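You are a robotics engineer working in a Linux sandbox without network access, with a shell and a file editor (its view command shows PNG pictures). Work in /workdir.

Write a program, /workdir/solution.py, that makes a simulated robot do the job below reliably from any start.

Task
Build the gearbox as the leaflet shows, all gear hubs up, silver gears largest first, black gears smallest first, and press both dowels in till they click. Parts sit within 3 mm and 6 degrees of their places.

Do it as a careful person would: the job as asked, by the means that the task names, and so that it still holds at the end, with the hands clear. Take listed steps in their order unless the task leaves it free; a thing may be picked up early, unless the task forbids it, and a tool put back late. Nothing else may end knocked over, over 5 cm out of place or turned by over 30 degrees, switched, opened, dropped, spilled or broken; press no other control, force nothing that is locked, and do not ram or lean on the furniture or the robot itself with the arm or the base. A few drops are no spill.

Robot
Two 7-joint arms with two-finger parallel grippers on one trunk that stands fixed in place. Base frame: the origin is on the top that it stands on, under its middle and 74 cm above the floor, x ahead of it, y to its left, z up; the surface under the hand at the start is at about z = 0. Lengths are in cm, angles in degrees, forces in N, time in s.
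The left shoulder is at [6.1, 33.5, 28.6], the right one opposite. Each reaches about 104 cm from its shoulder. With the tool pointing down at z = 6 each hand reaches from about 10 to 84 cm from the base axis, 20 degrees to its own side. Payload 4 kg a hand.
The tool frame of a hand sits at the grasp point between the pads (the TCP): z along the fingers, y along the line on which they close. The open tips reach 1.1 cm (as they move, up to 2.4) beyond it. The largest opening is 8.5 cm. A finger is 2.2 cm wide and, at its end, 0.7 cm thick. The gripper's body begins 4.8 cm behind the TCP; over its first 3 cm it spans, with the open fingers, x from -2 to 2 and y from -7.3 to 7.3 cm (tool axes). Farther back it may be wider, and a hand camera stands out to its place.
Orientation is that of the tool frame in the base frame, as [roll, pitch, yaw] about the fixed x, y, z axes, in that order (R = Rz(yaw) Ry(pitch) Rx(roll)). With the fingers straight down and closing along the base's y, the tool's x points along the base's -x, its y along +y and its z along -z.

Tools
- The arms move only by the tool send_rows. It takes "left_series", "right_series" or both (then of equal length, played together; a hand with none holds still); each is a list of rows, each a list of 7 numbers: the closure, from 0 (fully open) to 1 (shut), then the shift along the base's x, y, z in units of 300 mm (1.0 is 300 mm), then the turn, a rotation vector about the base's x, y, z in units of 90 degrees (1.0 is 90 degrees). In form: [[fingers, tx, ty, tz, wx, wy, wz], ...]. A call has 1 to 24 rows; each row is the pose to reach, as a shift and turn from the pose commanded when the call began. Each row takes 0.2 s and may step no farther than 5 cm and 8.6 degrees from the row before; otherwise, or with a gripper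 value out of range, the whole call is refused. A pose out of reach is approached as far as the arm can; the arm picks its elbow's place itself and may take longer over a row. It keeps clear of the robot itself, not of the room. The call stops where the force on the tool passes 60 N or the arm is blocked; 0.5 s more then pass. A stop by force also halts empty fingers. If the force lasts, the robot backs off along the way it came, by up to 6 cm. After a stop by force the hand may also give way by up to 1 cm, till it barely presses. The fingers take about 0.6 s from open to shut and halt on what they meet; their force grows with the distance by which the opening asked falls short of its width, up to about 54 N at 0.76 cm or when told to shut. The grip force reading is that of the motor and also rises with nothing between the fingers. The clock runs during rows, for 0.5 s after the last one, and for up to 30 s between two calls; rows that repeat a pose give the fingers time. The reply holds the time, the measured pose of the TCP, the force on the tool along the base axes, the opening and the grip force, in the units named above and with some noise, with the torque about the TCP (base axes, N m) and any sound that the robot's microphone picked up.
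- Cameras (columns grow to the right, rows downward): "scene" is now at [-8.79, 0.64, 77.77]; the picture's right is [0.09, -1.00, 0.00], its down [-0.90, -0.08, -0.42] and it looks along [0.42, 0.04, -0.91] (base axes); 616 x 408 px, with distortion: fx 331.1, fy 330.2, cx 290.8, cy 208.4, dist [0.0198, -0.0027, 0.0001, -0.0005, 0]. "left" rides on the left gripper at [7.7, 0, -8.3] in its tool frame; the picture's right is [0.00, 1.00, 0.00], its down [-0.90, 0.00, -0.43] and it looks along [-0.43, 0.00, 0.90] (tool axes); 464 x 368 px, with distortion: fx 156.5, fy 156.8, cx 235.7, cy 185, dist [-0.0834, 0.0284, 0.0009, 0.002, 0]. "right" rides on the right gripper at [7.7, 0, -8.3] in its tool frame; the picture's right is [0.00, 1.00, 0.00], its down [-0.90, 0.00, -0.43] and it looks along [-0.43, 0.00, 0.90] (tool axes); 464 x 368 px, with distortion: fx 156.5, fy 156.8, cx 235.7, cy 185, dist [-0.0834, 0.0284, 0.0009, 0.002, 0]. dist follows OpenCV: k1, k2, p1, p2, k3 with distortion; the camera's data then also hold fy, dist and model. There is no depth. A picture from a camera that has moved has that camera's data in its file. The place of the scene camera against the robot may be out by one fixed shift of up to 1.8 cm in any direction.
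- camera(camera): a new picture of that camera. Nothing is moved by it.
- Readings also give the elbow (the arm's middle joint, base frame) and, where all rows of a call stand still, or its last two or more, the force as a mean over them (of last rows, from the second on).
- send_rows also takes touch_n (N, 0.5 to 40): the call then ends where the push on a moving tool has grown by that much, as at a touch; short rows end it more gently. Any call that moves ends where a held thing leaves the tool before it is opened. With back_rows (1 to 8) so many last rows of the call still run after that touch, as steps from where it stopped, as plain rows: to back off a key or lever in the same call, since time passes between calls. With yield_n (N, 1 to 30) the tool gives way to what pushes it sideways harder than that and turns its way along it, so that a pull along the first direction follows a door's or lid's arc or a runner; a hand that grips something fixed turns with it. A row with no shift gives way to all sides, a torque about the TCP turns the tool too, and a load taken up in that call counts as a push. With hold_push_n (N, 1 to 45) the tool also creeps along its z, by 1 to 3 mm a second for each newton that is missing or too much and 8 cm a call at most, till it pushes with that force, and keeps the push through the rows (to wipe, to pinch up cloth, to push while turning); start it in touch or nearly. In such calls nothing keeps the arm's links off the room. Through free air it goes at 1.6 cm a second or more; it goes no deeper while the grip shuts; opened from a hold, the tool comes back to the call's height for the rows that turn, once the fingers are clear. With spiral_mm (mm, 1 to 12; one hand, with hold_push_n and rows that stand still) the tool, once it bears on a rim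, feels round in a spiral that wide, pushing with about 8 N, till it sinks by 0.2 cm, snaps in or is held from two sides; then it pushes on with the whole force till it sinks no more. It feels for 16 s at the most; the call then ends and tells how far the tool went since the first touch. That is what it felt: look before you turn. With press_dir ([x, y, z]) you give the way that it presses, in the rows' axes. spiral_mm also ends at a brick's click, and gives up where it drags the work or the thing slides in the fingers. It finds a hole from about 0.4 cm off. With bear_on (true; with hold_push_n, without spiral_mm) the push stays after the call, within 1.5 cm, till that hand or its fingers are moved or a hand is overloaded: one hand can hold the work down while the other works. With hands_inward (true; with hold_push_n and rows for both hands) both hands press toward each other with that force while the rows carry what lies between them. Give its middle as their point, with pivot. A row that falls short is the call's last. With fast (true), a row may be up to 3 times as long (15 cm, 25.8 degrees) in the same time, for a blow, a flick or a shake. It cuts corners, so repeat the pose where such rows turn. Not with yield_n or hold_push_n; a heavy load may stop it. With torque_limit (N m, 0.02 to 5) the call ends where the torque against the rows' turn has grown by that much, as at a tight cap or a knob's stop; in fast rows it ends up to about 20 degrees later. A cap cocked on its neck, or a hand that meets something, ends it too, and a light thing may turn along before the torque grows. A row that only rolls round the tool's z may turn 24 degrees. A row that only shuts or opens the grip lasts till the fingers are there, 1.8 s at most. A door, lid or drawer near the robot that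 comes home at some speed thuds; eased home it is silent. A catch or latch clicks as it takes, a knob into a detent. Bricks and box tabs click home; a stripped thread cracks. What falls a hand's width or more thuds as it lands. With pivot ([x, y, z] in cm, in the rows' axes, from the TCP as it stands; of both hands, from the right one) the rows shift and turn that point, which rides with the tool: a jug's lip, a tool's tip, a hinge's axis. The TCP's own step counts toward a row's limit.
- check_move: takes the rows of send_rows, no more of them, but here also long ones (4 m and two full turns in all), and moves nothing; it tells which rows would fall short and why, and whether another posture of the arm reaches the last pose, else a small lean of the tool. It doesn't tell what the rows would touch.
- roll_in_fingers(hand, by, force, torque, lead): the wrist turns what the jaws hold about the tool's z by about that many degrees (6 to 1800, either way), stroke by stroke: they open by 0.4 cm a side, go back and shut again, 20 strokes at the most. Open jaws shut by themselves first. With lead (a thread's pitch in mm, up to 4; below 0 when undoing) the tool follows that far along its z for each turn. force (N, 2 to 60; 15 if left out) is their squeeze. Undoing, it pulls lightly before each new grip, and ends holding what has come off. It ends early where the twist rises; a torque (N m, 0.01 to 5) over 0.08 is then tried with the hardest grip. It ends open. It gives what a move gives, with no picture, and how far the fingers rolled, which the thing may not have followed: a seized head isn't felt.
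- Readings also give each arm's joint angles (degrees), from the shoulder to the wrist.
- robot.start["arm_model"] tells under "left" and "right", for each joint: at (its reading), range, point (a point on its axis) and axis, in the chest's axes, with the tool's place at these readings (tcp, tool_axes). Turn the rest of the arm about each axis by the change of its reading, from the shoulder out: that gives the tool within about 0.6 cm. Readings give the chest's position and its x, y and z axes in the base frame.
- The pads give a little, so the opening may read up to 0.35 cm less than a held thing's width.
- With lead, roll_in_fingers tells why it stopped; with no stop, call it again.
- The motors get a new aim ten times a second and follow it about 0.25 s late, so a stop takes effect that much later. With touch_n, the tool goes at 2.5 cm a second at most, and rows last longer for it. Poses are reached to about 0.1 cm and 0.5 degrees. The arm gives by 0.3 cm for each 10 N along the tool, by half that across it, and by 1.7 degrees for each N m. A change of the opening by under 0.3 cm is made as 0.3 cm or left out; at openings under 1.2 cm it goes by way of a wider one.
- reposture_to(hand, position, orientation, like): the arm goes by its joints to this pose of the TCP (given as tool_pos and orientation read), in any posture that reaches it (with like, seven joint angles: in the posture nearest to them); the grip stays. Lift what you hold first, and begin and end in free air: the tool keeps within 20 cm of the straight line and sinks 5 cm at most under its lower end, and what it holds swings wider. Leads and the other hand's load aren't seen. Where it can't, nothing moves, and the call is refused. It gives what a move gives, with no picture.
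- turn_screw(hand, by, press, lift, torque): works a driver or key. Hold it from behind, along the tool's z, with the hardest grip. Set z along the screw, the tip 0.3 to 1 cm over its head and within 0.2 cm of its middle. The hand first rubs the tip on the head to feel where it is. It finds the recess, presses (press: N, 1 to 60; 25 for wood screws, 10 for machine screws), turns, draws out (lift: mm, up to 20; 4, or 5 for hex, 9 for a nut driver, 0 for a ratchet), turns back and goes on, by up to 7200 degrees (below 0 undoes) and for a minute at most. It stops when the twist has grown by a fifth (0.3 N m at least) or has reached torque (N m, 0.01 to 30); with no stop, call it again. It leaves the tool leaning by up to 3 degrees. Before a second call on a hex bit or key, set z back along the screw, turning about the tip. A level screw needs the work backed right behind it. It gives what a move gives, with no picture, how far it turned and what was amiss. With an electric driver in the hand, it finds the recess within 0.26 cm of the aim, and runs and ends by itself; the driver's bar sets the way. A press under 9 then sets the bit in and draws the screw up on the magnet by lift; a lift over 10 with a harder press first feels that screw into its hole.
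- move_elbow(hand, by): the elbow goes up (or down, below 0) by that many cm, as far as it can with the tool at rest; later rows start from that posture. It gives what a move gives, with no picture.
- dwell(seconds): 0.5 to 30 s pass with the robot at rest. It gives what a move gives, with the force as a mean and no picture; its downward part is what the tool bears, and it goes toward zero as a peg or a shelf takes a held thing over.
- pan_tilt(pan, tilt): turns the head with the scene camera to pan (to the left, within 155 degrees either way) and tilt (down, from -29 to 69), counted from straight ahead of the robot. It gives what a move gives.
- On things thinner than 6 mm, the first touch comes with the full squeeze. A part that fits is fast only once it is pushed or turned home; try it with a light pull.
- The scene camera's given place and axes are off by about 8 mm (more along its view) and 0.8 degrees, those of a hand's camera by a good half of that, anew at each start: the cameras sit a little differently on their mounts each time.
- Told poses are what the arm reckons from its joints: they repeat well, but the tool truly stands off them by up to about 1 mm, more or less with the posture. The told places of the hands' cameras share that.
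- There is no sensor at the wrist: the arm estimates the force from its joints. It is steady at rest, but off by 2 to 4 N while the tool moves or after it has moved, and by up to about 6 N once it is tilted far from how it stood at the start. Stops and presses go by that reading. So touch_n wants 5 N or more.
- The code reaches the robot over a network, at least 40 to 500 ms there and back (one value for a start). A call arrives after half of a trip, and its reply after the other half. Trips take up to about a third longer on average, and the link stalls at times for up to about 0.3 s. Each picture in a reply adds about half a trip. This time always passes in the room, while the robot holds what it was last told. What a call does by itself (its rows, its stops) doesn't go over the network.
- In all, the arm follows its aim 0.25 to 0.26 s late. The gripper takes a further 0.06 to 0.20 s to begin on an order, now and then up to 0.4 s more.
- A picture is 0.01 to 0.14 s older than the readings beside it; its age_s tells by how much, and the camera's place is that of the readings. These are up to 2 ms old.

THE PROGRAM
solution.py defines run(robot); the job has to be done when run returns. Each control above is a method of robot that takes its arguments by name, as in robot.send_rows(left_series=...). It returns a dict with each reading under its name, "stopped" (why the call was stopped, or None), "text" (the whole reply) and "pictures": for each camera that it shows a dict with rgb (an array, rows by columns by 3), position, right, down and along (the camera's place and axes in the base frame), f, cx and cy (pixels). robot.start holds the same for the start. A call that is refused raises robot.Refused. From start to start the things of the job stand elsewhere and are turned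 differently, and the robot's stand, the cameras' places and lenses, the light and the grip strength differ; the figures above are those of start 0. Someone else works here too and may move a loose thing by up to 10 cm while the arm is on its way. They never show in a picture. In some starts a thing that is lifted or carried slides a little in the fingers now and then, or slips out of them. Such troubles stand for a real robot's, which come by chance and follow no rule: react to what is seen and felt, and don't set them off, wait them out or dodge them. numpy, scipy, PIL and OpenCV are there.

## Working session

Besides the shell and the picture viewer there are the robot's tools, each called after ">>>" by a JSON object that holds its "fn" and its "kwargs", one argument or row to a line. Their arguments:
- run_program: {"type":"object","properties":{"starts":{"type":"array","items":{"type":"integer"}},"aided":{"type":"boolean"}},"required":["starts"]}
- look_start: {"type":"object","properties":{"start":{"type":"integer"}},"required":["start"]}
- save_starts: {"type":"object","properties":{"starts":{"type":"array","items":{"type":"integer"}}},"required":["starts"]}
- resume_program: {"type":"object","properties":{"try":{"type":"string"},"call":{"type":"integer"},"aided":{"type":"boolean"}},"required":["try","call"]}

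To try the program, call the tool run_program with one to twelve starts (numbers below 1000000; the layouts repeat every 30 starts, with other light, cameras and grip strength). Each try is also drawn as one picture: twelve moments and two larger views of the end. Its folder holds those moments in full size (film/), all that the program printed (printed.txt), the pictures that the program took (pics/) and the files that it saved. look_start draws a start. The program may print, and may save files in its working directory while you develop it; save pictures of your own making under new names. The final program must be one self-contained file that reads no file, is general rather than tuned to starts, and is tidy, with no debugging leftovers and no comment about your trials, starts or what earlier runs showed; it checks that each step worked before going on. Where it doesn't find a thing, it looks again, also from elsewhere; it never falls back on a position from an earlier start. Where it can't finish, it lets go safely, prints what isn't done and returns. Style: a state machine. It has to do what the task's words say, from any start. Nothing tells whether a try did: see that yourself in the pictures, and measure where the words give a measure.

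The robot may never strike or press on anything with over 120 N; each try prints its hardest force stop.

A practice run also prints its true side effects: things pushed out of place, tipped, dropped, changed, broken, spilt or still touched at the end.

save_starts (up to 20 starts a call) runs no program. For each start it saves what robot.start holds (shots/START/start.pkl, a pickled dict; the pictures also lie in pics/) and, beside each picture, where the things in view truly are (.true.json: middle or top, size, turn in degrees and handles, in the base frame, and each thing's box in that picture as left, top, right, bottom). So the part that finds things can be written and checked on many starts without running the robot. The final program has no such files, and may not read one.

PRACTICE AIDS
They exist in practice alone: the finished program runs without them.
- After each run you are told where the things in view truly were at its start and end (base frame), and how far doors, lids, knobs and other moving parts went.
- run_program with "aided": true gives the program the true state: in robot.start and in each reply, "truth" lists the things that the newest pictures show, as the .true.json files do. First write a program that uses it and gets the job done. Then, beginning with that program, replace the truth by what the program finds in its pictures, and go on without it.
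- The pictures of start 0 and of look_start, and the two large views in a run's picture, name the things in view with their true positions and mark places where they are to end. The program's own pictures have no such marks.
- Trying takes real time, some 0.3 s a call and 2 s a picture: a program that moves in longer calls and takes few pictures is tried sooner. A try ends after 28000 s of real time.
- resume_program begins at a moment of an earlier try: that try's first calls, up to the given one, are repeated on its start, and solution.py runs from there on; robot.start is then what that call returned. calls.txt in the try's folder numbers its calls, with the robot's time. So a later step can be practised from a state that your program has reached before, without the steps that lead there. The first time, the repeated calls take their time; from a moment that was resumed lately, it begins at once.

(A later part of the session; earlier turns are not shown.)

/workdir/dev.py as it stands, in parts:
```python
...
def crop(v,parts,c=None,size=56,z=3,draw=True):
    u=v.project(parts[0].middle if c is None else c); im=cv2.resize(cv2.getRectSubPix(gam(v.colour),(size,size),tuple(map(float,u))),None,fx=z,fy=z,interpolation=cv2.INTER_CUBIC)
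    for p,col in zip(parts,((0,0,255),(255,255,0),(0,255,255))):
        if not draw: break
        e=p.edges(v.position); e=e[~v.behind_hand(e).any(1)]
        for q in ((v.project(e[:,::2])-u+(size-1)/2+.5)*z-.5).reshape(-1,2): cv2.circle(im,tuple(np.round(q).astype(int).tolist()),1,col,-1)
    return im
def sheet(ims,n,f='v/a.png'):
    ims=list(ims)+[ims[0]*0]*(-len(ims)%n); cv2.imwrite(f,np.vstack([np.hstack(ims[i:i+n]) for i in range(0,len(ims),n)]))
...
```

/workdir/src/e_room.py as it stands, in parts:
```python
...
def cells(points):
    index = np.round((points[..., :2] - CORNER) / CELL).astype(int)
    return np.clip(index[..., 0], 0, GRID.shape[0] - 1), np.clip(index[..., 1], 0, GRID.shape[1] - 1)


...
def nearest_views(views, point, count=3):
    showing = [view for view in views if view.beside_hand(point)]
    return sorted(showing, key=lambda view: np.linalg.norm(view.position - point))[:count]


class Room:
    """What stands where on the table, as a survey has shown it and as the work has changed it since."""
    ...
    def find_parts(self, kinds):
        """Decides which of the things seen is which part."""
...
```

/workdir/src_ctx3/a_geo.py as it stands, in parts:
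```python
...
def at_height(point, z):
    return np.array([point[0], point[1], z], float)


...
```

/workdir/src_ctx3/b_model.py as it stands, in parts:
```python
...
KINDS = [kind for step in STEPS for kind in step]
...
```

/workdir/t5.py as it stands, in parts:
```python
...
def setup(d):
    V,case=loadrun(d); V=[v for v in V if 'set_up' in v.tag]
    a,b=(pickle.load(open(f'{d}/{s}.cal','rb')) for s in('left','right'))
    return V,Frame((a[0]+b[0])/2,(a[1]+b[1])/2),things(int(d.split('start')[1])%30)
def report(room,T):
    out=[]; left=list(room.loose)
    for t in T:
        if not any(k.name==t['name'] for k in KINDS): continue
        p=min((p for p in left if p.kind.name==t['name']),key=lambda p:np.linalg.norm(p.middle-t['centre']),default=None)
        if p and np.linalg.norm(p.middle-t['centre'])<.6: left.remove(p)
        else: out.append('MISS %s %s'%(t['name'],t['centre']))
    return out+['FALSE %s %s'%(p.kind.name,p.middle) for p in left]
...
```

```bash
cd /workdir; cat src/g_job.py; cat rec.py build.sh mv.sh
```

```text
# ---------------------------------------------------------------- the job

# Stations of the left hand as x, y, z, yaw and lean; the right hand's are their mirror images.
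PARK = (30, 58, 32, 215, 0)
CASE_LOOKS = [(24, 2, 30, 180, 0), (30, 12, 32, 180, 0), (20, -8, 32, 160, 0)]
TOUR = [(11, 8, 22, 100, 20), (26, 2, 22, 180, 0), (44, 12, 22, 180, 0), (48, 40, 22, 115, 0), (22, 33, 22, 180, 25),
        (30, 52, 22, 215, 0), (10, 58, 22, 260, 25)]
MOST_TRIES = 7
# How deep a part has gone in once it has found its way, and once it stays there by itself.
BITES = {"shaft": (0.4, 1.5), "gear": (0.4, 0.8), "ring": (0.4, 0.8), "bearing": (0.25, 0.35), "dowel": (0.05, 0.25)}
# The push that tight parts get when they seem to be home.
FIRM = {"bearing": 25, "dowel": 48}

State = Enum("State", "SET_UP SURVEY CHOOSE PICK HAND_OVER SET_ASIDE INSERT PRESS RECOVER FINISH END")


class Job:
    """The state machine: each state is a method that returns the next state."""

    def __init__(self, robot):
        self.robot = robot
        self.arms = [Arm(robot, "left"), Arm(robot, "right")]
        self.arms[0].other, self.arms[1].other = self.arms[::-1]
        self.room = None
        self.fitted = []
        self.kind = None        # the part in work,
        self.grip = None        # how it is or will be held,
        self.axes = None        # and the hand's axes for taking it
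        self.tries = Counter()
        self.bad_grips = []

    def run(self):
        state = State.SET_UP
        while state is not State.END:
            try:
                state = getattr(self, state.name.lower())()
            except (Mishap, self.robot.Refused) as trouble:
                print(f"{state.name} {self.kind.name if self.kind else ''}: {trouble}")
                self.tries[self.kind] += 1
                state = State.END if state is State.FINISH else State.RECOVER
        undone = [f"{kind.name} ({kind.place})" for kind in KINDS if kind not in self.fitted]
        print("Not fitted: " + ", ".join(undone) if undone else "The gearbox is built.")

    # ---- moving about

    def travel(self, arm, goal):
        """Moves the hand, with what it holds, to a pose by a clear way."""
        points = self.grip.laden if arm.loaded else hand_points(round(arm.gap, 1))
        heights = self.room.heights(also=placed(hand_points(WIDEST), arm.other.pose))
        way = route(arm, arm.aim, goal, points, heights, arm.loaded)[1]
        if way is None:
            raise Mishap(f"no clear way for the {arm.side} arm")
        arm.raise_elbow()
        arm.settle(way)

    def park(self, arm):
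        if np.linalg.norm(arm.position - arm.station(*PARK)[0]) > 1:
            self.travel(arm, arm.station(*PARK))

    def look_from(self, arm, pose):
        arm.follow(arm.arc(arm.aim, pose), hold=3)
        return arm.look()

    def tour(self, arm, stations):
        """Pictures from above all that stands on the table; the arm ends parked."""
        arm.rise_to(22)
        arm.grip(0)
        arm.raise_elbow()
        views = [self.look_from(arm, arm.station(*station)) for station in stations]
        arm.follow(arm.arc(arm.aim, arm.station(*PARK)))
        return views

    # ---- finding things

    def set_up(self):
        """Finds the case, and from its marks how each hand's camera truly sits."""
        for arm in self.arms:
            arm.shift(UP * (36 - arm.position[2]))
            arm.reposture(arm.station(*PARK))
        views = []
        for arm in self.arms:
            arm.grip(0)
            for station in CASE_LOOKS:
                high = [self.look_from(arm, arm.station(*station))]
                score, case = find_case(high[0])
                if score > 0.08:
                    break
            else:
                raise Mishap("the case is not in sight")
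            close = []
            for z, yaw in ((22, 180), (13, 195), (12, 90), (13, 20), (22, 90)):
                axes = facing(yaw * arm.sign)
                (high if z > 20 else close).append(self.look_from(arm, (case.to_base((0, 3, z)) - 4 * axes[:, 0], axes)))
            around = self.tour(arm, TOUR)
            case, correction, _ = calibrate(high, case, np.zeros(6))
            for _ in range(2):
                case, correction, miss = calibrate(high + close + around, case, correction)
            if miss > 0.5:
                raise Mishap(f"the {arm.side} camera's pictures of the case do not agree")
            arm.case, arm.correction = case, correction
            views += high + close + around
        self.map_room(views)
        return State.CHOOSE

    def survey(self):
        arms = sorted(self.arms, key=lambda arm: -np.linalg.norm(arm.position - arm.station(*PARK)[0]))
        self.park(arms[1])
        self.map_room([view for arm in arms for view in self.tour(arm, TOUR)])
        return State.CHOOSE

    def map_room(self, views):
        left, right = (arm.case for arm in self.arms)
        self.room = Room(views, Frame((left.origin + right.origin) / 2, (left.yaw + right.yaw) / 2), self.fitted)
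        self.room.find_parts([kind for kind in KINDS if kind not in self.fitted])

    # ---- the states of one part

    def due(self):
        """What is left of the leaflet's first unfinished step."""
        return next((left for step in STEPS if (left := [kind for kind in step if kind not in self.fitted])), [])

    def after(self, grip, heights):
        """What has to follow once the part is held so, and the cost of that."""
        if grip.held.kind not in self.due():
            return 0.0, State.SET_ASIDE
        cost = seating(grip, self.room.seat(grip.held.kind), heights)[0]
        return min([(cost, State.INSERT), (6.0 if can_hand_over(grip) else math.inf, State.HAND_OVER), (25.0, State.SET_ASIDE)],
                   key=lambda option: option[0])

    def best_grip(self, part):
        """The grip and the hand's axes for taking a part at the least cost, counting what follows; or None."""
        heights, later, options = self.room.heights(without=[part.kind]), {}, []
        for cost, grip, axes in (option for arm in self.arms for option in grips(arm, part, heights)):
            key = grip.arm, grip.endwise or round(grip.lean / 4), grip.width, can_hand_over(grip)
            if key not in later:
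                later[key] = self.after(grip, heights)[0]
            failures = sum(arm is grip.arm and kind == part.kind and axes[:, 1] @ bad[:, 1] > 0.9
                           for arm, kind, bad in self.bad_grips)
            options.append((cost + later[key] + 5 * failures, grip, axes))
        heights = self.room.heights()
        for _, grip, axes in sorted(options, key=lambda option: option[0]):
            if route(grip.arm, grip.arm.station(*PARK), grip.hover(part, axes), hand_points(grip.opening), heights, False)[1]:
                return grip, axes

    def choose(self):
        """Takes up a part that is due, or first whatever lies on it."""
        if not self.due():
            return State.FINISH
        for self.kind in sorted(self.due(), key=lambda kind: kind != self.kind):
            part = self.room.part(self.kind)
            if part and (plan := self.best_grip(self.room.uppermost(part))):
                self.grip, self.axes = plan
                self.kind = self.grip.held.kind
                return State.PICK
        raise Mishap("no finger room at it" if part else "it is not in sight")

    def pick(self):
        grip, arm, part = self.grip, self.grip.arm, self.room.part(self.kind)
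        self.bad_grips.append((arm, self.kind, self.axes))
        self.park(arm.other)
        arm.grip(grip.opening)
        self.travel(arm, grip.hover(part, self.axes))
        seen = self.room.confirm(part, arm.look())
        if seen is None:
            raise Mishap("it is not where it was seen")
        axes = rot_z(wrap(heading(seen.axis) - heading(part.axis)) * (abs(part.axis[2]) < 0.97)) @ self.axes
        arm.go(raised(grip.hover(seen, axes), -0.5))
        if arm.feel(grip.pose(seen, axes)[0], touch=8):
            raise Mishap("the fingers met something on the way down")
        self.take_hold(grip)
        self.bad_grips.pop()
        self.room.loose.remove(part)
        return self.after(grip, self.room.heights())[1]

    def take_hold(self, grip):
        """Shuts the fingers and checks by their opening that they have the part."""
        grip.arm.grip(0)
        gap = grip.arm.gap
        if not -0.4 < gap - grip.width < 0.25 + 0.2 * grip.endwise:
            grip.arm.grip(max(grip.opening, gap + 1))
            raise Mishap(f"the fingers closed to {gap:.2f} cm, not to {grip.width:.2f}")
        grip.arm.loaded = True

    def has_slid(self):
        """Whether the part sits elsewhere in the fingers than where it was taken."""
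        arm, part = self.grip.arm, self.grip.part
        return arm.gap < self.grip.width - 0.5 or out_of_place(part, arm.look())

    def hand_over(self):
        """Stands a lying rod on end, or turns a gear over, by passing it to the other hand."""
        giver, taker, heights = self.grip.arm, self.grip.arm.other, self.room.heights()
        for _, giving, taking, axes in meetings(self.grip, taker, heights)[:40]:
            if route(giver, giver.aim, giving, self.grip.laden, heights, True)[1]:
                break
        else:
            return State.SET_ASIDE
        taker.grip(taking.opening + 0.6)
        self.travel(giver, giving)
        if self.has_slid():
            return State.SET_ASIDE
        part = self.grip.part
        pose = taking.pose(part.moved(taker.case.to_base(giver.case.to_local(part.middle)) - part.middle), axes)
        self.travel(taker, backed(pose, 10))
        try:
            giver.go(giver.aim)
            taker.go(backed(pose, 2.5))
            if taker.feel(pose[0], touch=8):
                raise Mishap("the hands met")
            self.take_hold(taking)
        except Mishap:
            taker.go(backed(pose, 10))
            self.park(taker)
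            raise
        giver.grip(self.grip.opening + 0.8)
        self.grip = taking
        giver.go(backed(giving, 6))
        self.park(giver)
        return State.SET_ASIDE

    def set_aside(self):
        """Brings the part down on a free place. An upright shaft is gauged there; all else is let go and taken anew."""
        grip, arm, kind = self.grip, self.grip.arm, self.kind
        self.tries[kind] += 0.5
        self.park(arm.other)
        pose = setting_down(grip, self.arms, self.room.free_spots(), self.room.heights())
        self.travel(arm, raised(pose, 2))
        touched = arm.feel_down(pose[0][2] - 1.5, touch=8)
        if touched and kind.form == "shaft" and grip.part.axis[2] > 0.9:
            grip.held = gauge(grip.part, arm.look()).in_tool(arm.pose)
            if self.tries[kind] < MOST_TRIES and self.after(grip, self.room.heights())[1] is State.INSERT:
                return State.INSERT
            yaw = heading(-arm.axes[:, 0])
            arm.go(grip.pose(standing(kind, grip.part.foot), facing(yaw, grip.lean)), hold=3)
        self.room.loose.append(at_rest(grip.part))
        arm.grip(grip.opening)
        arm.rise_to(grip.hover(grip.part, arm.axes)[0][2])
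        return State.CHOOSE if self.tries[kind] < MOST_TRIES else State.FINISH

    def gate(self, above, heights):
        """The pose beside the case from which the held part is best brought in over its seat."""
        arm, laden, options = self.grip.arm, self.grip.laden, []
        for side in (-11.5, 11.5):
            beside = above[0] + rot_z(arm.case.yaw)[:, 0] * (side - PLACES[self.kind.place][0]), above[1]
            cost, way = route(arm, beside, above, laden, heights, True)
            if way:
                options.append((cost + route(arm, arm.aim, way[0], laden, heights, True)[0], way[0]))
        return min(options, key=lambda option: option[0], default=(0, above))[1]

    def insert(self):
        """Lowers the part onto its shaft or into its bore, and lets go once it has taken."""
        grip, arm, kind = self.grip, self.grip.arm, self.kind
        seat, heights = self.room.seat(kind, arm.case), self.room.heights()
        _, axes, short = seating(grip, seat, heights)
        seated = grip.pose(seat, axes)
        entering, home = raised(seated, kind.entry - kind.seated), seated[0][2] + (short or -0.5)
        self.travel(arm, self.gate(raised(entering, 1.4), heights))
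        if self.tries[kind] < MOST_TRIES - 2 and self.has_slid():
            return State.SET_ASIDE
        self.travel(arm, raised(entering, 1.4))

        def depth():
            return entering[0][2] - arm.position[2]

        bite, hold = BITES[kind.form]
        try:
            touched = arm.feel_down(home, touch=8)
            if -0.3 < depth() < bite:
                arm.feel_round()
            if depth() > bite and arm.position[2] > seated[0][2] + short + 0.2:
                touched = arm.feel_down(home, touch=22)
        except Dropped:
            if depth() < -0.4:
                raise
            return State.PRESS
        there = touched and abs(arm.position[2] - seated[0][2]) < 0.25
        if not there and (depth() < hold or kind.form == "shaft"):
            reached = depth()
            arm.rise_to(entering[0][2] + 1.4)
            raise Mishap(f"it goes in by {reached:.2f} cm only")
        if not there or kind.form in ("bearing", "dowel"):
            return State.PRESS
        arm.grip(grip.opening)
        arm.rise_to(entering[0][2] + 3)
        self.fitted.append(kind)
        return State.CHOOSE

    def press(self):
        """Lets go, pushes the part home with the fingertips, and feels that it is there."""
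        arm, kind = self.grip.arm, self.kind
        gap = 0.0 if kind.is_rod else 1.6
        around = self.room.heights(without=[shaft for shaft in STEPS[0] if shaft.place == kind.place])
        home = pressing(arm, self.room.seat(kind, arm.case).at(kind.length), gap, around)
        rise = kind.entry - kind.seated
        arm.grip(self.grip.opening)
        arm.rise_to(max(home[0][2] + rise + 1.6, arm.position[2] + 2))
        arm.grip(gap)
        self.travel(arm, raised(home, rise + 1.5))

        def proud():
            return arm.position[2] - home[0][2]

        clicked = False
        if arm.feel_down(home[0][2] - 0.5, touch=8) and proud() < rise - 0.1:
            while not clicked and proud() > -0.4 and arm.force[2] < (FIRM.get(kind.form, -9) if proud() < 0.2 else 50):
                arm.shift(at_height(0.012 * arm.force, -0.35 if arm.force[2] < 20 else -0.18), hold=2)
                clicked = kind.form == "dowel" and "snap" in arm.text
        standing_out = proud()
        arm.rise_to(home[0][2] + rise + 1.5)
        if abs(standing_out) > 0.3:
            raise Mishap(f"it is felt {standing_out:.2f} cm above its place")
        self.fitted.append(kind)
        return State.CHOOSE

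    # ---- trouble and the end

    def recover(self):
        if any(arm.loaded for arm in self.arms):
            return State.SET_ASIDE if self.tries[self.kind] < MOST_TRIES + 2 else State.FINISH
        if self.grip and self.grip.arm.gap < self.grip.opening - 0.3:
            self.grip.arm.grip(self.grip.opening)
        if self.tries[self.kind] >= MOST_TRIES:
            return State.FINISH
        return State.SURVEY if self.room else State.SET_UP

    def finish(self):
        for arm in self.arms:
            if arm.loaded:
                arm.feel_down(0, touch=8)
                arm.grip(self.grip.opening)
        for arm in self.arms if self.room else []:
            self.park(arm)
        return State.END


def run(robot):
    Job(robot).run()


# ---- development recorder
import pickle as _pk, time as _time, sys as _sys
np.set_printoptions(precision=2,suppress=True,linewidth=200)
class _Rec:
    def __init__(s,r): s.r=r; s.start=r.start; s.Refused=r.Refused; s.n=0; s.calls=0; s.last=r.start; s.truth=[]; s.job=None
    def tag(s):
        f=_sys._getframe(); names=[]
        while f:
            if isinstance(f.f_locals.get('self'),Job) and f.f_code.co_name not in('run','<listcomp>','<genexpr>'): names.append(f.f_code.co_name)
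            f=f.f_back
        return '.'.join(names[::-1])
    def __getattr__(s,name):
        f=getattr(s.r,name)
        def call(**kw):
            r=f(**kw); s.calls+=1; J=s.job; kn=J.kind.name if J and J.kind else ''
            if name=='camera':
                s.n+=1; T=r.get('truth'); s.truth=(T['things'] if isinstance(T,dict) else T) or []
                ex={}
                if J:
                    ex=dict(kind=(J.kind.name,J.kind.place) if J.kind else None,fitted=[(k.name,k.place) for k in J.fitted],held=(J.grip.held.foot,J.grip.held.axis,J.grip.width) if J.grip else None,
                        loose=[(p.kind.name,p.kind.place,p.foot,p.axis) for p in J.room.loose] if J.room else [],call=s.calls)
                    for a in J.arms:
                        if a.case: _pk.dump((a.case.origin,a.case.yaw,a.correction),open(a.side+'.cal','wb'))
                _pk.dump(dict(pictures=r['pictures'],truth=s.truth,tag=s.tag(),ex=ex,state={k:v for k,v in s.last.items() if k not in('pictures','truth')}),open('p%03d.pkl'%s.n,'wb'))
                with open('moves.txt','a') as o: print(s.calls,'PIC',s.n,s.tag(),file=o)
            elif name!='check_move':
                s.last=r
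                h=kw.get('hand') or ('left' if 'left_series' in kw else 'right')
                ex=[l[:150].replace(': the force on the tool changed by as much as was asked','').split('; the commanded')[0] for l in r['text'].split('\n') if not l.startswith(('stops so','left_','right_','chest','head','time','left joints','right joints'))]
                foot=''
                if J and J.grip and J.grip.arm.loaded and J.grip.arm.side==h:
                    foot='foot %.2f'%J.grip.held.in_base((np.array(r[h+'_tool_pos']),Rotation.from_euler('xyz',r[h+'_orientation'],degrees=True).as_matrix())).foot[2]
                with open('moves.txt','a') as o: print(s.calls,r['time'],s.tag(),'['+kn+']',h[0],name[:4],{k:v for k,v in kw.items() if k in('touch_n','hold_push_n','spiral_mm')} or '',r[h+'_tool_pos'],[round(x) for x in r[h+'_orientation']],'F',r[h+'_ft_force'],'gap',r[h+'_finger_gap'],foot,'j',[round(x) for x in r[h+'_joint angles']],ex or '',file=o)
            return r
        return call
def run(robot):
    R=_Rec(robot); R.job=J=Job(R)
    try: J.run()
    finally:
        for a in J.arms:
            if a.case: _pk.dump((a.case.origin,a.case.yaw,a.correction),open(a.side+'.cal','wb'))
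        print('time',R.last['time'],'calls',R.calls,'pics',R.n,'cpu %.0f'%_time.process_time())
#!/bin/bash
cd /workdir; cat_src(){ for f in src/[a-g]_*.py; do python - "$f" <<'P'
import sys; print(open(sys.argv[1]).read().rstrip('\n')+'\n\n')
P
done; }
cat_src | python -c "import sys; print(sys.stdin.read().rstrip('\n'))" > solution.py
if [ "$1" != final ]; then cat "$@" rec.py >> solution.py; fi
python -m py_compile solution.py && wc -l solution.py
#!/bin/bash
# mv.sh dir from to
awk -v a=$2 -v b=$3 '$1>=a && $1<=b' $1/moves.txt | sed -E "s/ send//; s/\[[a-z]+ [a-z ]+\]//; s/ j \[[^]]*\]//; s/'touch_n': /t/; s/, /,/g; s/  +/ /g" | cut -c1-${4:-210}
```

```bash
cd /workdir; cat dev.py t5.py tab.py only_survey.py; ls runs
```

```text
import glob,pickle,time,sys,os
exec(''.join(open(f).read() for f in sorted(glob.glob('/workdir/src/[a-g]_*.py'))))
np.set_printoptions(precision=2,suppress=True,linewidth=200)
from tab import things
def loadv(f):
    r=pickle.load(open(f,'rb')); h=list(r['pictures'])[0]; S=r['state']
    pose=np.array(S[h+'_tool_pos']),Rotation.from_euler('xyz',S[h+'_orientation'],degrees=True).as_matrix(); v=View(r['pictures'][h],pose,S[h+'_finger_gap'],np.zeros(6)); v.side=h; v.tag=r.get('tag'); v.truth=r.get('truth'); v.file=f; v.state=S
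    v.pose=np.array(S[h+'_tool_pos']),Rotation.from_euler('xyz',S[h+'_orientation'],degrees=True).as_matrix()
    return v
def gam(im,g=.7): return np.ascontiguousarray((255*np.clip(im,0,1)**g).astype(np.uint8)[...,::-1])
def loadrun(d):
    V=[loadv(f) for f in sorted(glob.glob(d+'/p*.pkl'))]
    for v in V:
        o,y,c=pickle.load(open(f'{d}/{v.side}.cal','rb')); v.correct(c)
    return V,Frame(o,y)
def alltruth(V):
    T=[]
    for v in V:
        for t in v.truth or []:
            if not any(o['name']==t['name'] and apart(o['centre'],t['centre'])<.3 for o in T) and any(k.name==t['name'] for k in KINDS): T.append(t)
    return T
def crop(v,parts,c=None,size=56,z=3,draw=True):
    u=v.project(parts[0].middle if c is None else c); im=cv2.resize(cv2.getRectSubPix(gam(v.colour),(size,size),tuple(map(float,u))),None,fx=z,fy=z,interpolation=cv2.INTER_CUBIC)
    for p,col in zip(parts,((0,0,255),(255,255,0),(0,255,255))):
        if not draw: break
        e=p.edges(v.position); e=e[~v.behind_hand(e).any(1)]
        for q in ((v.project(e[:,::2])-u+(size-1)/2+.5)*z-.5).reshape(-1,2): cv2.circle(im,tuple(np.round(q).astype(int).tolist()),1,col,-1)
    return im
def sheet(ims,n,f='v/a.png'):
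    ims=list(ims)+[ims[0]*0]*(-len(ims)%n); cv2.imwrite(f,np.vstack([np.hstack(ims[i:i+n]) for i in range(0,len(ims),n)]))
def recal(d):
    V,case=loadrun(d)
    for side in('left','right'):
        W=[v for v in V if v.side==side and 'set_up' in v.tag]; o,y,c=pickle.load(open(f'{d}/{side}.cal','rb')); fr=Frame(o,y)
        for v in W: v.correct(c)
        for _ in range(2): fr,c,miss=calibrate(W,fr,c)
        pickle.dump((fr.origin,fr.yaw,c),open(f'{d}/{side}.cal','wb')); print(d[-7:],side,fr.origin[:2],'%.2f'%fr.yaw,c,'miss %.2f'%miss)
from dev import *
def setup(d):
    V,case=loadrun(d); V=[v for v in V if 'set_up' in v.tag]
    a,b=(pickle.load(open(f'{d}/{s}.cal','rb')) for s in('left','right'))
    return V,Frame((a[0]+b[0])/2,(a[1]+b[1])/2),things(int(d.split('start')[1])%30)
def report(room,T):
    out=[]; left=list(room.loose)
    for t in T:
        if not any(k.name==t['name'] for k in KINDS): continue
        p=min((p for p in left if p.kind.name==t['name']),key=lambda p:np.linalg.norm(p.middle-t['centre']),default=None)
        if p and np.linalg.norm(p.middle-t['centre'])<.6: left.remove(p)
        else: out.append('MISS %s %s'%(t['name'],t['centre']))
    return out+['FALSE %s %s'%(p.kind.name,p.middle) for p in left]
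if __name__=='__main__':
  for d in sys.argv[1:]:
    V,case,T=setup(d); t0=time.time(); room=Room(V,case,[]); th=room.find_parts(KINDS); t1=time.time()
    if hasattr(room,'search'):
        for k in KINDS:
            if not room.part(k): room.search(k)
    print(d[-7:],'%.0f+%.0fs'%(t1-t0,time.time()-t1),report(room,T),flush=True)
import json,pickle,collections
def things(s):
    out=[]
    for c in ['scene','left','right']:
        d=json.load(open(f'shots/{s}/pics/000_{c}.true.json'))
        for t in d['things']:
            if not any(o['name']==t['name'] and o['centre']==t['centre'] for o in out): out.append(t)
    return out
if __name__=='__main__':
    by=collections.defaultdict(list)
    for s in range(30):
        T=things(s)
        print(s,len(T),end=' | ')
        for t in T: by[t['name']].append((s,t))
    print()
    for n,l in by.items():
        print(n, set(tuple(t['size']) for s,t in l), set(k for s,t in l for k in t))
        print('   ',' '.join(f"{s}:({t['centre'][0]:.0f},{t['centre'][1]:.0f}{'' if t['tilt']==0 else ',T%d'%t['tilt']})" for s,t in l))

Job.choose=lambda self:(print(len(self.room.loose)),State.END)[1]
002_start1
004_start0
005_start0
006_start0
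007_start0
008_start0
009_start0
010_start0
011_start1
011_start11
011_start12
011_start16
011_start17
011_start18
011_start2
011_start3
011_start5
011_start6
011_start7
011_start9
012_start0
013_start0
014_start0
015_start0
016_start0
017_start0
018_start0
019_start0
020_start36
020_start37
020_start38
020_start40
020_start48
020_start52
021_start60
021_start61
021_start62
021_start63
021_start64
021_start65
021_start66
021_start67
021_start68
021_start69
021_start70
021_start71
022_start60
022_start61
023_start60
023_start61
024_start61
025_start75
025_start78
025_start83
025_start85
025_start86
025_start88
025_start89
```

```bash
cd /workdir; ./build.sh; python tab.py 2>/dev/null | tail -32 | cut -c1-520 | grep -A1 -E "dowel|spindle|shaft"
```

```text
1533 solution.py
black mainshaft {(2.6, 2.6, 11.9)} {'size', 'yaw', 'box', 'centre', 'name', 'foot_top_z', 'tilt'}
    0:(40,-19) 1:(48,-28) 2:(33,-31) 3:(37,-26) 4:(41,-33) 5:(46,-17) 6:(44,-24) 7:(38,-30) 8:(39,-27) 9:(39,-20) 10:(44,-9) 11:(43,-17) 12:(40,-16) 13:(38,-25) 14:(38,-25) 15:(48,-27) 16:(44,-20) 17:(44,-22) 18:(41,-10) 19:(42,-21) 20:(45,-24) 21:(45,-33) 22:(41,-19) 23:(31,-14) 24:(45,-15) 25:(43,-25) 26:(43,-21) 27:(42,-23) 28:(44,-32) 29:(40,-19)
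silver layshaft {(2.1, 2.1, 10.5)} {'size', 'yaw', 'box', 'centre', 'name', 'foot_top_z', 'tilt'}
    0:(38,-24) 1:(47,-33) 2:(36,-35) 3:(37,-31) 4:(42,-38) 5:(47,-22) 6:(44,-29) 7:(39,-35) 8:(39,-32) 9:(39,-25) 10:(43,-14) 11:(42,-22) 12:(41,-21) 13:(38,-30) 14:(38,-30) 15:(47,-32) 16:(44,-25) 17:(44,-27) 18:(41,-15) 19:(41,-26) 20:(45,-29) 21:(45,-38) 22:(40,-24) 23:(34,-18) 24:(45,-20) 25:(42,-30) 26:(44,-26) 27:(42,-28) 28:(43,-37) 29:(40,-24)
short kick spindle {(2.1, 2.1, 7.5)} {'size', 'yaw', 'box', 'centre', 'name', 'foot_top_z', 'tilt'}
    0:(26,-29) 1:(40,-41) 2:(17,-34) 3:(20,-40) 4:(52,-34) 5:(28,-28) 6:(19,-0) 7:(28,-21) 8:(44,-7,T95) 9:(50,-31) 10:(28,-24) 11:(30,-24) 12:(10,-19) 13:(18,-34) 14:(42,-15) 15:(38,-37) 16:(22,-16) 17:(38,-17) 18:(17,-3,T95) 19:(61,-31) 20:(20,-24) 21:(26,-25) 22:(33,-25) 23:(22,-27) 24:(29,-23) 25:(28,-29) 26:(38,-10) 27:(48,-20) 28:(18,-37) 29:(25,-27)
--
hollow dowel {(1.2, 1.2, 2.4)} {'size', 'yaw', 'box', 'centre', 'name', 'foot_top_z', 'tilt'}
    0:(24,-13,T90) 0:(48,-25,T90) 1:(18,-16,T90) 1:(38,-20,T90) 2:(23,-16,T90) 2:(42,-52,T90) 3:(46,-17,T90) 3:(22,-32,T90) 4:(45,-33,T90) 4:(21,-34,T90) 5:(17,-18,T90) 5:(32,-40,T90) 6:(29,-12,T110) 6:(33,-39,T90) 7:(42,-11,T90) 7:(51,-37,T90) 8:(49,-41,T90) 8:(45,-34,T90) 9:(29,-30,T90) 9:(32,-18,T90) 10:(31,-38,T90) 10:(42,-5,T90) 11:(26,-11,T90) 11:(49,-17,T90) 12:(15,-28,T90) 12:(20,-31,T90) 13:(43,-27,T90) 13:(38,-22,T90) 14:(49,-32,T90) 14:(32,-33,T90) 15:(24,-28,T90) 15:(25,-37,T90) 16:(40,-23,T90) 16:(24,-
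```

>>> {"fn": "run_program", "kwargs": {
  "starts": [61,63],
  "aided": true
}}

```text
start 61: the program ran to its end; ended at 856 s after 420 calls; force stops 0; side effects: none; picture: runs/026_start61/film.png
truly, at the start (base frame, cm): black mainshaft middle [47.5, -27.8, 6.7], turned -94.0 degrees; silver layshaft middle [47.1, -32.8, 6.0], turned -94.0 degrees; short kick spindle middle [40.4, -41.0, 3.8], turned 75.0 degrees; largest silver gear middle [56.5, 28.1, 0.8], turned 45.0 degrees; large silver gear middle [39.3, 20.8, 0.8], turned 45.0 degrees; medium silver gear middle [26.1, 30.7, 0.8], turned -176.0 degrees; small silver gear middle [28.3, 17.9, 0.8], turned -25.0 degrees; small black gear middle [48.2, 2.6, 0.8], turned 160.0 degrees; medium black gear middle [48.6, 34.2, 0.8], turned 86.0 degrees; large black gear middle [18.7, 18.7, 0.8], turned 154.0 degrees; kick pinion middle [15.9, -10.0, 0.8], turned 20.0 degrees; kick ratchet middle [16.4, -33.0, 0.5], turned 111.0 degrees; sealed bearing middle [20.4, -2.4, 0.5], turned 101.0 degrees; sealed bearing middle [33.0, -24.1, 0.5], turned -113.0 degrees; hollow dowel middle [18.1, -16.0, 0.6], turned -31.0 degrees; hollow dowel middle [38.4, -20.5, 0.6], turned 148.0 degrees
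truly, at the end (base frame, cm): black mainshaft middle [33.5, -3.6, 8.3], turned 10.0 degrees; silver layshaft middle [33.5, -7.8, 7.6], turned -65.0 degrees; short kick spindle middle [31.9, -12.3, 6.1], turned 119.0 degrees; largest silver gear middle [33.5, -7.8, 5.3], turned -168.0 degrees; large silver gear middle [33.5, -7.8, 6.9], turned 135.0 degrees; medium silver gear middle [33.5, -7.8, 8.5], turned -71.0 degrees; small silver gear middle [33.5, -7.8, 10.1], turned 50.0 degrees; small black gear middle [33.5, -3.6, 6.9], turned -168.0 degrees; medium black gear middle [33.5, -3.6, 8.5], turned -4.0 degrees; large black gear middle [33.5, -3.6, 10.1], turned -146.0 degrees; kick pinion middle [31.9, -12.3, 5.3], turned 59.0 degrees; kick ratchet middle [31.9, -12.3, 6.6], turned 11.0 degrees; sealed bearing middle [33.5, -3.6, 11.5], turned 115.0 degrees; sealed bearing middle [33.5, -7.8, 11.5], turned -53.0 degrees; hollow dowel middle [28.4, 0.1, 6.4], turned -134.0 degrees; hollow dowel middle [36.3, -13.1, 6.4], turned 44.0 degrees
The gearbox is built.
time 856.4 calls 420 pics 62 cpu 35

start 63: the program ran to its end; ended at 1028 s after 454 calls; force stops 0; side effects: none; picture: runs/026_start63/film.png
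truly, at the start (base frame, cm): black mainshaft middle [37.0, -26.4, 6.7], turned -91.0 degrees; silver layshaft middle [36.9, -31.4, 6.0], turned -91.0 degrees; short kick spindle middle [20.3, -40.1, 3.8], turned -2.0 degrees; largest silver gear middle [33.5, 15.7, 0.8], turned -55.0 degrees; large silver gear middle [29.7, 38.0, 0.8], turned -94.0 degrees; medium silver gear middle [42.2, 31.5, 0.8], turned 36.0 degrees; small silver gear middle [42.0, 3.6, 0.8], turned 90.0 degrees; small black gear middle [42.6, -8.9, 0.8], turned -116.0 degrees; medium black gear middle [31.8, 31.0, 0.8], turned -100.0 degrees; large black gear middle [42.9, 10.2, 0.8], turned -47.0 degrees; kick pinion middle [10.1, -18.6, 0.8], turned 175.0 degrees; kick ratchet middle [17.8, -25.3, 0.5], turned -169.0 degrees; sealed bearing middle [39.9, -54.4, 0.5], turned -142.0 degrees; sealed bearing middle [44.2, -23.5, 0.5], turned 47.0 degrees; hollow dowel middle [45.9, -17.2, 0.6], turned 165.0 degrees; hollow dowel middle [21.9, -32.0, 0.6], turned 57.0 degrees
truly, at the end (base frame, cm): black mainshaft middle [28.5, -3.6, 8.3], turned 74.0 degrees; silver layshaft middle [28.5, -7.8, 7.6], turned -76.0 degrees; short kick spindle middle [26.9, -12.3, 6.1], turned 57.0 degrees; largest silver gear middle [28.5, -7.8, 5.3], turned -25.0 degrees; large silver gear middle [28.5, -7.8, 6.9], turned 161.0 degrees; medium silver gear middle [28.5, -7.8, 8.5], turned 47.0 degrees; small silver gear middle [28.5, -7.8, 10.1], turned 75.0 degrees; small black gear middle [28.5, -3.6, 6.9], turned -59.0 degrees; medium black gear middle [28.5, -3.6, 8.5], turned -175.0 degrees; large black gear middle [28.5, -3.6, 10.1], turned 13.0 degrees; kick pinion middle [26.9, -12.3, 5.3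], turned -97.0 degrees; kick ratchet middle [26.9, -12.3, 6.6], turned -154.0 degrees; sealed bearing middle [28.5, -7.8, 11.6], turned -82.0 degrees; sealed bearing middle [28.5, -3.6, 11.4], turned -163.0 degrees; hollow dowel middle [31.2, -13.1, 6.4], turned -137.0 degrees; hollow dowel middle [23.4, 0.1, 6.4], turned -135.0 degrees
INSERT medium silver gear: it slipped out of the fingers
The gearbox is built.
time 1027.5 calls 454 pics 77 cpu 38
```

View /workdir/runs/026_start63/film.png

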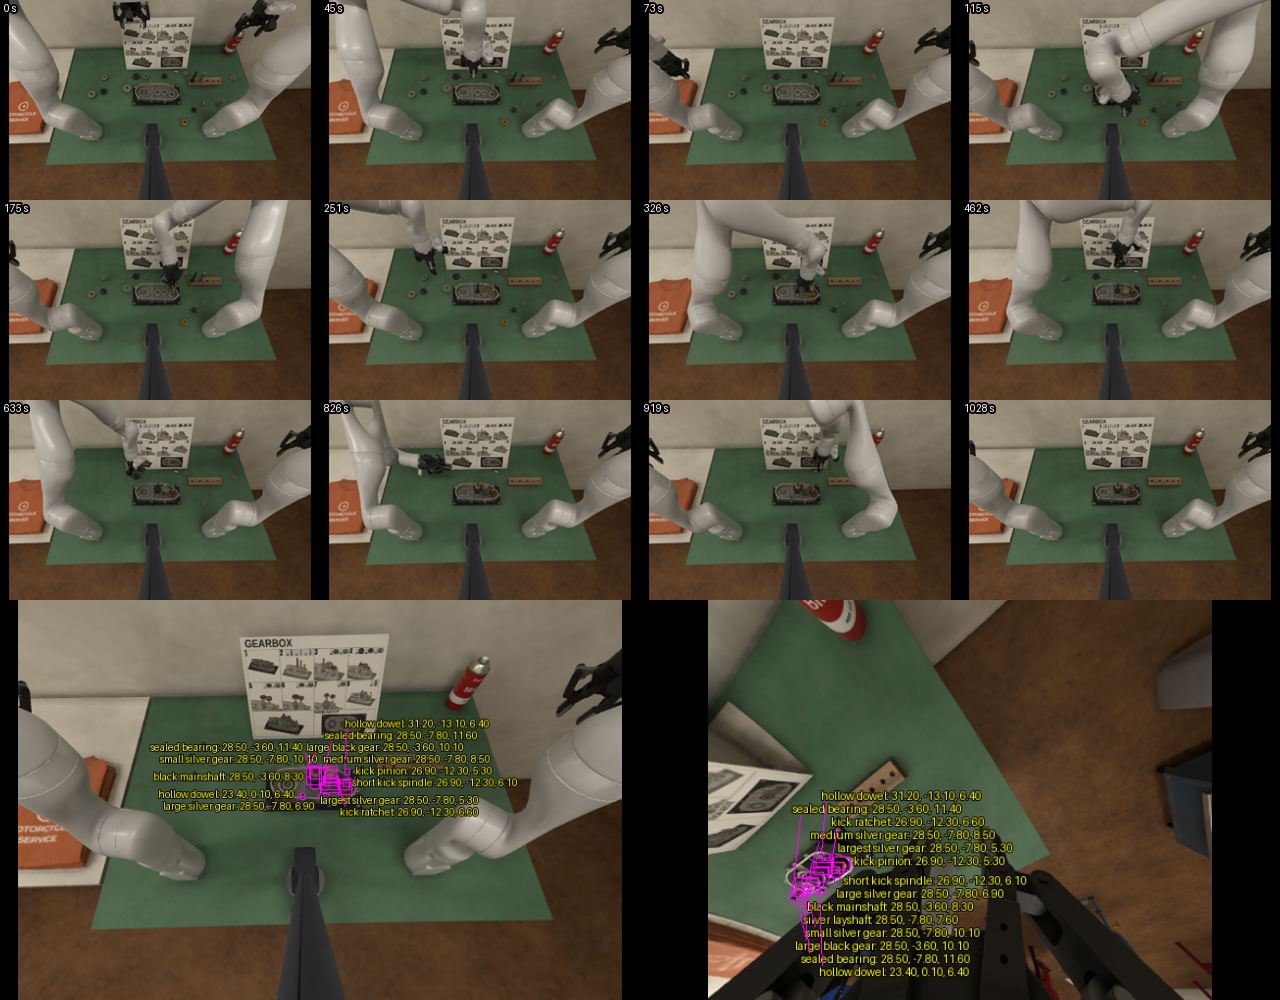

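```bash
cd /workdir; ls runs/026_start63 | grep -v pkl; grep -n "left the tool\|thud" runs/026_start63/moves.txt | cut -c1-300; awk '{print $3}' runs/026_start63/moves.txt | cut -d. -f1 | uniq | tr '\n' ' ' | sed 's/[0-9]\+ //g' | tr ' ' '\n' | uniq | tr '\n' ' '
```

```text
calls.txt
film
film.png
left.cal
moves.txt
pics
printed.txt
right.cal
solution.py
212:212 504.6 insert.travel [medium silver gear] l send  [40.03, -7.87, 17.97] [-180, 0, -90] F [0.5, -0.2, -0.1] gap 0.0 foot 15.59 j [51, 36, 2, 80, -2, 64, 42] ['heard: thud', 'stopped in row 24 (left hand): the held thing left the tool']
set_up pick insert pick insert pick insert pick insert press pick insert press pick insert pick insert press pick insert pick insert press pick insert recover survey pick insert pick insert pick insert pick insert press pick insert press pick hand_over set_aside pick insert press pick hand_over set_aside pick insert press finish 
```

```bash
cd /workdir; grep -n "sealed bearing" runs/026_start63/moves.txt | grep -E "insert |press " | cut -d: -f2- | sed -E "s/ send//; s/\[[a-z]+ [a-z ]+\]//; s/ j \[[^]]*\]//; s/'touch_n': /t/; s/, /,/g; s/  +/ /g" | cut -c1-170; echo;  grep -n "sealed bearing" runs/026_start61/moves.txt | grep -E "insert |press " | cut -d: -f2- | sed -E "s/ send//; s/\[[a-z]+ [a-z ]+\]//; s/ j \[[^]]*\]//; s/'touch_n': /t/; s/, /,/g; s/  +/ /g" | cut -c1-170
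```

```text
305 714.0 insert r {t8} [28.5,-3.55,16.0] [-180,0,120] F [-0.6,-1.0,-3.3] gap 3.19 foot 13.51 ['stopped in row 2 (right hand)']
306 716.4 insert r {t22} [28.65,-3.47,13.97] [180,0,120] F [-1.1,-2.8,18.2] gap 3.19 foot 11.48 
307 718.6 press r [28.65,-3.48,13.97] [180,0,120] F [0.8,-0.8,1.6] gap 4.26 
308 720.0 press r [28.46,-3.57,19.53] [-180,0,120] F [0.4,-0.8,0.9] gap 4.26 
309 721.6 press r [28.48,-3.56,19.51] [-180,0,120] F [0.5,-0.7,1.0] gap 1.63 
312 728.6 press r {t8} [28.52,-3.53,14.88] [-180,0,120] F [-1.1,-0.4,1.4] gap 1.63 ['stopped in row 2 (right hand)']
313 729.9 press r [28.54,-3.49,14.86] [-180,0,120] F [-0.3,-0.7,6.3] gap 1.63 
314 731.3 press r [28.61,-3.47,14.85] [-180,0,120] F [-1.9,-1.7,15.1] gap 1.63 
315 732.7 press r [28.57,-3.51,14.53] [-180,0,120] F [-2.3,-2.3,16.7] gap 1.63 
316 734.1 press r [28.55,-3.53,14.29] [-180,0,120] F [-2.6,-2.5,19.5] gap 1.63 
317 735.4 press r [28.56,-3.52,14.28] [-180,0,120] F [-3.2,-3.7,27.9] gap 1.67 
318 736.8 press r [28.46,-3.7,19.13] [-180,0,120] F [-0.6,-1.3,-0.1] gap 1.63 
330 763.4 insert r {t8} [28.51,-7.52,15.15] [-180,12,90] F [-0.8,-0.8,-1.5] gap 3.15 foot 12.49 ['stopped in row 1 (right hand)']
331 765.1 insert r {t22} [28.56,-7.5,14.75] [-180,12,90] F [-1.0,0.1,-1.7] gap 3.15 foot 12.09 ['stopped in row 1 (right hand)']
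332 766.7 press r [28.55,-7.59,14.74] [-180,12,90] F [0.0,-0.6,-1.0] gap 4.14 
333 767.9 press r [28.56,-7.63,17.92] [-180,12,90] F [-0.6,-1.3,-0.6] gap 4.14 
334 769.6 press r [28.45,-7.63,17.91] [-180,12,90] F [0.1,-1.2,0.0] gap 1.63 
336 774.3 press r {t8} [28.57,-7.74,15.54] [-180,0,90] F [-0.4,-0.2,3.1] gap 1.63 ['stopped in row 1 (right hand)']
337 775.7 press r [28.6,-7.73,15.53] [-180,0,90] F [-1.1,-1.5,8.9] gap 1.63 
338 777.1 press r [28.58,-7.74,15.53] [-180,0,90] F [-1.7,-1.8,18.2] gap 1.63 
339 778.5 press r [28.61,-7.71,15.52] [180,0,90] F [-2.3,-2.9,25.0] gap 1.67 
340 779.9 press r [28.65,-7.69,15.53] [180,0,90] F [-3.3,-2.6,29.7] gap 1.67 
341 781.3 press r [28.6,-7.69,15.35] [180,0,90] F [-2.9,-3.6,30.6] gap 1.67 
342 782.7 press r [28.58,-7.71,15.17] [180,0,90] F [-2.2,-3.1,30.9] gap 1.67 
343 784.1 press r [28.57,-7.74,15.01] [180,0,90] F [-1.3,-3.3,31.0] gap 1.67 
344 785.4 press r [28.58,-7.75,14.83] [180,0,90] F [-1.6,-1.9,30.0] gap 1.67 
345 786.8 press r [28.59,-7.74,14.67] [180,0,90] F [-1.3,-1.2,29.7] gap 1.67 
346 788.2 press r [28.52,-7.76,14.5] [180,0,90] F [-0.1,-1.4,29.0] gap 1.67 
347 789.6 press r [28.28,-8.07,17.81] [-180,0,90] F [-1.3,-1.2,1.0] gap 1.63 

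261 565.4 insert r {t8} [33.52,-3.4,16.35] [180,12,74] F [0.2,-0.3,-4.4] gap 3.16 foot 13.69 ['stopped in row 2 (right hand)']
262 566.9 insert r {t22} [33.61,-3.27,16.14] [179,12,74] F [0.7,-0.4,0.4] gap 3.16 foot 13.48 ['stopped in row 1 (right hand)']
263 568.5 press r [33.52,-3.38,16.17] [180,12,74] F [1.0,-0.8,1.1] gap 4.23 
264 569.4 press r [33.55,-3.4,19.34] [180,12,74] F [0.3,-1.1,0.7] gap 4.23 
265 570.8 press r [33.5,-3.4,19.32] [179,12,74] F [0.7,0.1,-0.1] gap 1.65 
267 575.1 press r {t8} [33.48,-3.52,16.93] [180,0,74] F [-0.8,0.2,3.2] gap 1.65 ['stopped in row 2 (right hand)']
268 576.3 press r [33.5,-3.51,16.91] [180,0,74] F [-0.7,-0.4,8.0] gap 1.65 
269 577.5 press r [33.53,-3.5,16.92] [180,0,74] F [-1.0,-1.5,15.9] gap 1.65 
270 578.6 press r [33.56,-3.47,16.92] [179,0,74] F [-1.9,-2.1,22.0] gap 1.65 
271 579.8 press r [33.58,-3.43,16.9] [179,0,74] F [-1.8,-2.2,25.9] gap 1.65 
272 581.0 press r [33.58,-3.42,16.78] [179,0,74] F [-1.3,-2.3,27.1] gap 1.65 
273 582.1 press r [33.54,-3.48,16.66] [179,0,74] F [-1.2,-2.3,26.9] gap 1.65 
274 583.3 press r [33.53,-3.49,16.38] [179,0,74] F [-1.2,-2.9,26.6] gap 1.65 
275 584.5 press r [33.48,-3.53,16.25] [179,0,74] F [-1.3,-2.0,25.7] gap 1.65 
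276 585.6 press r [33.48,-3.52,16.06] [179,0,74] F [-1.5,-2.7,26.1] gap 1.65 
277 586.8 press r [33.48,-3.56,15.9] [179,-1,74] F [-2.0,-0.9,26.2] gap 1.65 
278 588.0 press r [33.5,-3.55,15.75] [179,-1,74] F [-1.6,-0.6,26.1] gap 1.65 
279 589.1 press r [33.49,-3.56,15.5] [179,-1,74] F [-0.9,-0.9,25.8] gap 1.65 
280 590.3 press r [33.48,-3.56,15.38] [179,-1,74] F [-0.6,-1.0,26.0] gap 1.65 
281 591.5 press r [33.48,-3.55,15.16] [179,-1,74] F [-0.5,-1.3,26.1] gap 1.65 
282 592.7 press r [33.47,-3.56,14.97] [179,-1,74] F [-1.2,-1.4,26.1] gap 1.65 
283 594.0 press r [33.47,-3.57,14.83] [179,-1,74] F [-0.7,-1.9,26.6] gap 1.65 
284 595.1 press r [33.44,-3.56,14.58] [179,-1,74] F [0.2,-1.2,26.7] gap 1.65 
285 596.3 press r [33.48,-3.55,14.46] [179,-1,74] F [-1.1,-1.8,27.0] gap 1.65 
286 597.5 press r [33.27,-3.88,19.18] [180,0,74] F [-0.2,-1.7,0.3] gap 1.65 
296 617.1 insert r {t8} [33.5,-7.63,14.95] [180,12,74] F [0.9,-1.1,-2.7] gap 3.19 foot 12.29 ['stopped in row 1 (right hand)']
297 618.6 insert r {t22} [33.63,-7.47,14.75] [179,12,74] F [0.5,-0.8,1.5] gap 3.19 foot 12.09 ['stopped in row 2 (right hand)']
298 620.0 press r [33.63,-7.47,14.75] [179,12,74] F [1.0,-0.3,2.2] gap 4.17 
299 621.0 press r [33.62,-7.47,17.88] [179,12,74] F [0.2,-0.9,1.8] gap 4.17 
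300 622.5 press r [33.62,-7.46,17.87] [179,12,74] F [0.1,-1.0,1.8] gap 1.65 
303 628.3 press r {t8} [33.49,-7.8,15.52] [180,0,74] F [0.1,-1.1,1.1] gap 1.65 ['stopped in row 1 (right hand)']
304 629.5 press r [33.5,-7.79,15.52] [179,-1,74] F [-0.6,-2.0,7.0] gap 1.65 
305 630.6 press r [33.49,-7.8,15.51] [179,-1,74] F [-1.2,-2.4,15.5] gap 1.65 
306 631.8 press r [33.59,-7.76,15.52] [179,-1,74] F [-3.0,-2.7,22.1] gap 1.68 
307 633.0 press r [33.54,-7.79,15.48] [179,-1,74] F [-3.2,-2.8,26.1] gap 1.68 
308 634.1 press r [33.52,-7.77,15.37] [179,-1,74] F [-2.1,-3.7,26.6] gap 1.68 
309 635.3 press r [33.52,-7.8,15.09] [179,-1,74] F [-1.6,-3.3,26.7] gap 1.68 
310 636.5 press r [33.5,-7.81,14.96] [179,-1,74] F [-0.9,-2.7,26.5] gap 1.68 
311 637.7 press r [33.49,-7.82,14.77] [179,-1,74] F [-1.6,-1.4,26.3] gap 1.68 
312 638.8 press r [33.48,-7.79,14.61] [179,-1,74] F [-1.6,-1.4,26.1] gap 1.68 
313 640.0 press r [33.5,-7.8,14.39] [179,-1,74] F [-1.1,-1.6,25.8] gap 1.68 
314 641.2 press r [33.26,-8.1,17.78] [180,0,74] F [1.1,-0.7,0.3] gap 1.65 
```

```bash
cd /workdir; sed -i 's/FIRM = {"bearing": 25, "dowel": 48}/FIRM = {"bearing": 40, "dowel": 48}/' src/g_job.py
cat > m1.py <<'E'
from t5 import *
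ims=[]
for d,c in (('025_start88',(58.9,19.4)),('025_start78',(40.8,-10)),('021_start70',None),('021_start68',(44,-7)),('021_start62',(11,-43.5))):
    V,case,T=setup('runs/'+d); room=Room(V,case,[]); room.find_parts(KINDS); print(d,report(room,T),room.rack)
    if c is None: c=[t['centre'] for t in T if t['name']=='kick ratchet'][0][:2]
    i,j=cells(np.array(c)); s=np.s_[i-60:i+60,j-60:j+60]
    a=np.dstack([np.clip(room.oddness,0,1)*200]*3).astype(np.uint8); b=np.dstack([room.small*255,np.clip(room.fixed*30,0,255),(room.oddness>.27)*90]).astype(np.uint8)
    v=nearest_views(V,at_height(c,1),1)[0]
    ims+=[np.vstack([cv2.resize(x[s][::-1,::-1],(240,240),interpolation=cv2.INTER_NEAREST) for x in(a,b)]+[crop(v,[],at_height(c,1),120,2)])]
sheet(ims,5)
E
python m1.py
```

```text
025_start88 ['MISS largest silver gear [58.9, 19.4, 0.8]', 'MISS hollow dowel [33.0, -22.2, 1.4]'] Frame(origin=array([ 42.1, -39.9,   0. ]), yaw=74)
025_start78 ['MISS black mainshaft [40.8, -10.0, 6.7]'] Frame(origin=array([ 40.9, -17.9,   0. ]), yaw=90)
021_start70 ['MISS kick ratchet [1.1, -25.6, 0.5]'] Frame(origin=array([ 42.9, -16.7,   0. ]), yaw=86)
021_start68 ['MISS short kick spindle [44.5, -6.9, 0.9]'] Frame(origin=array([ 38.9, -35.1,   0. ]), yaw=88)
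021_start62 ['FALSE sealed bearing [ 11.01 -43.45   0.5 ]'] Frame(origin=array([ 37.3, -37.9,   0. ]), yaw=118)
```

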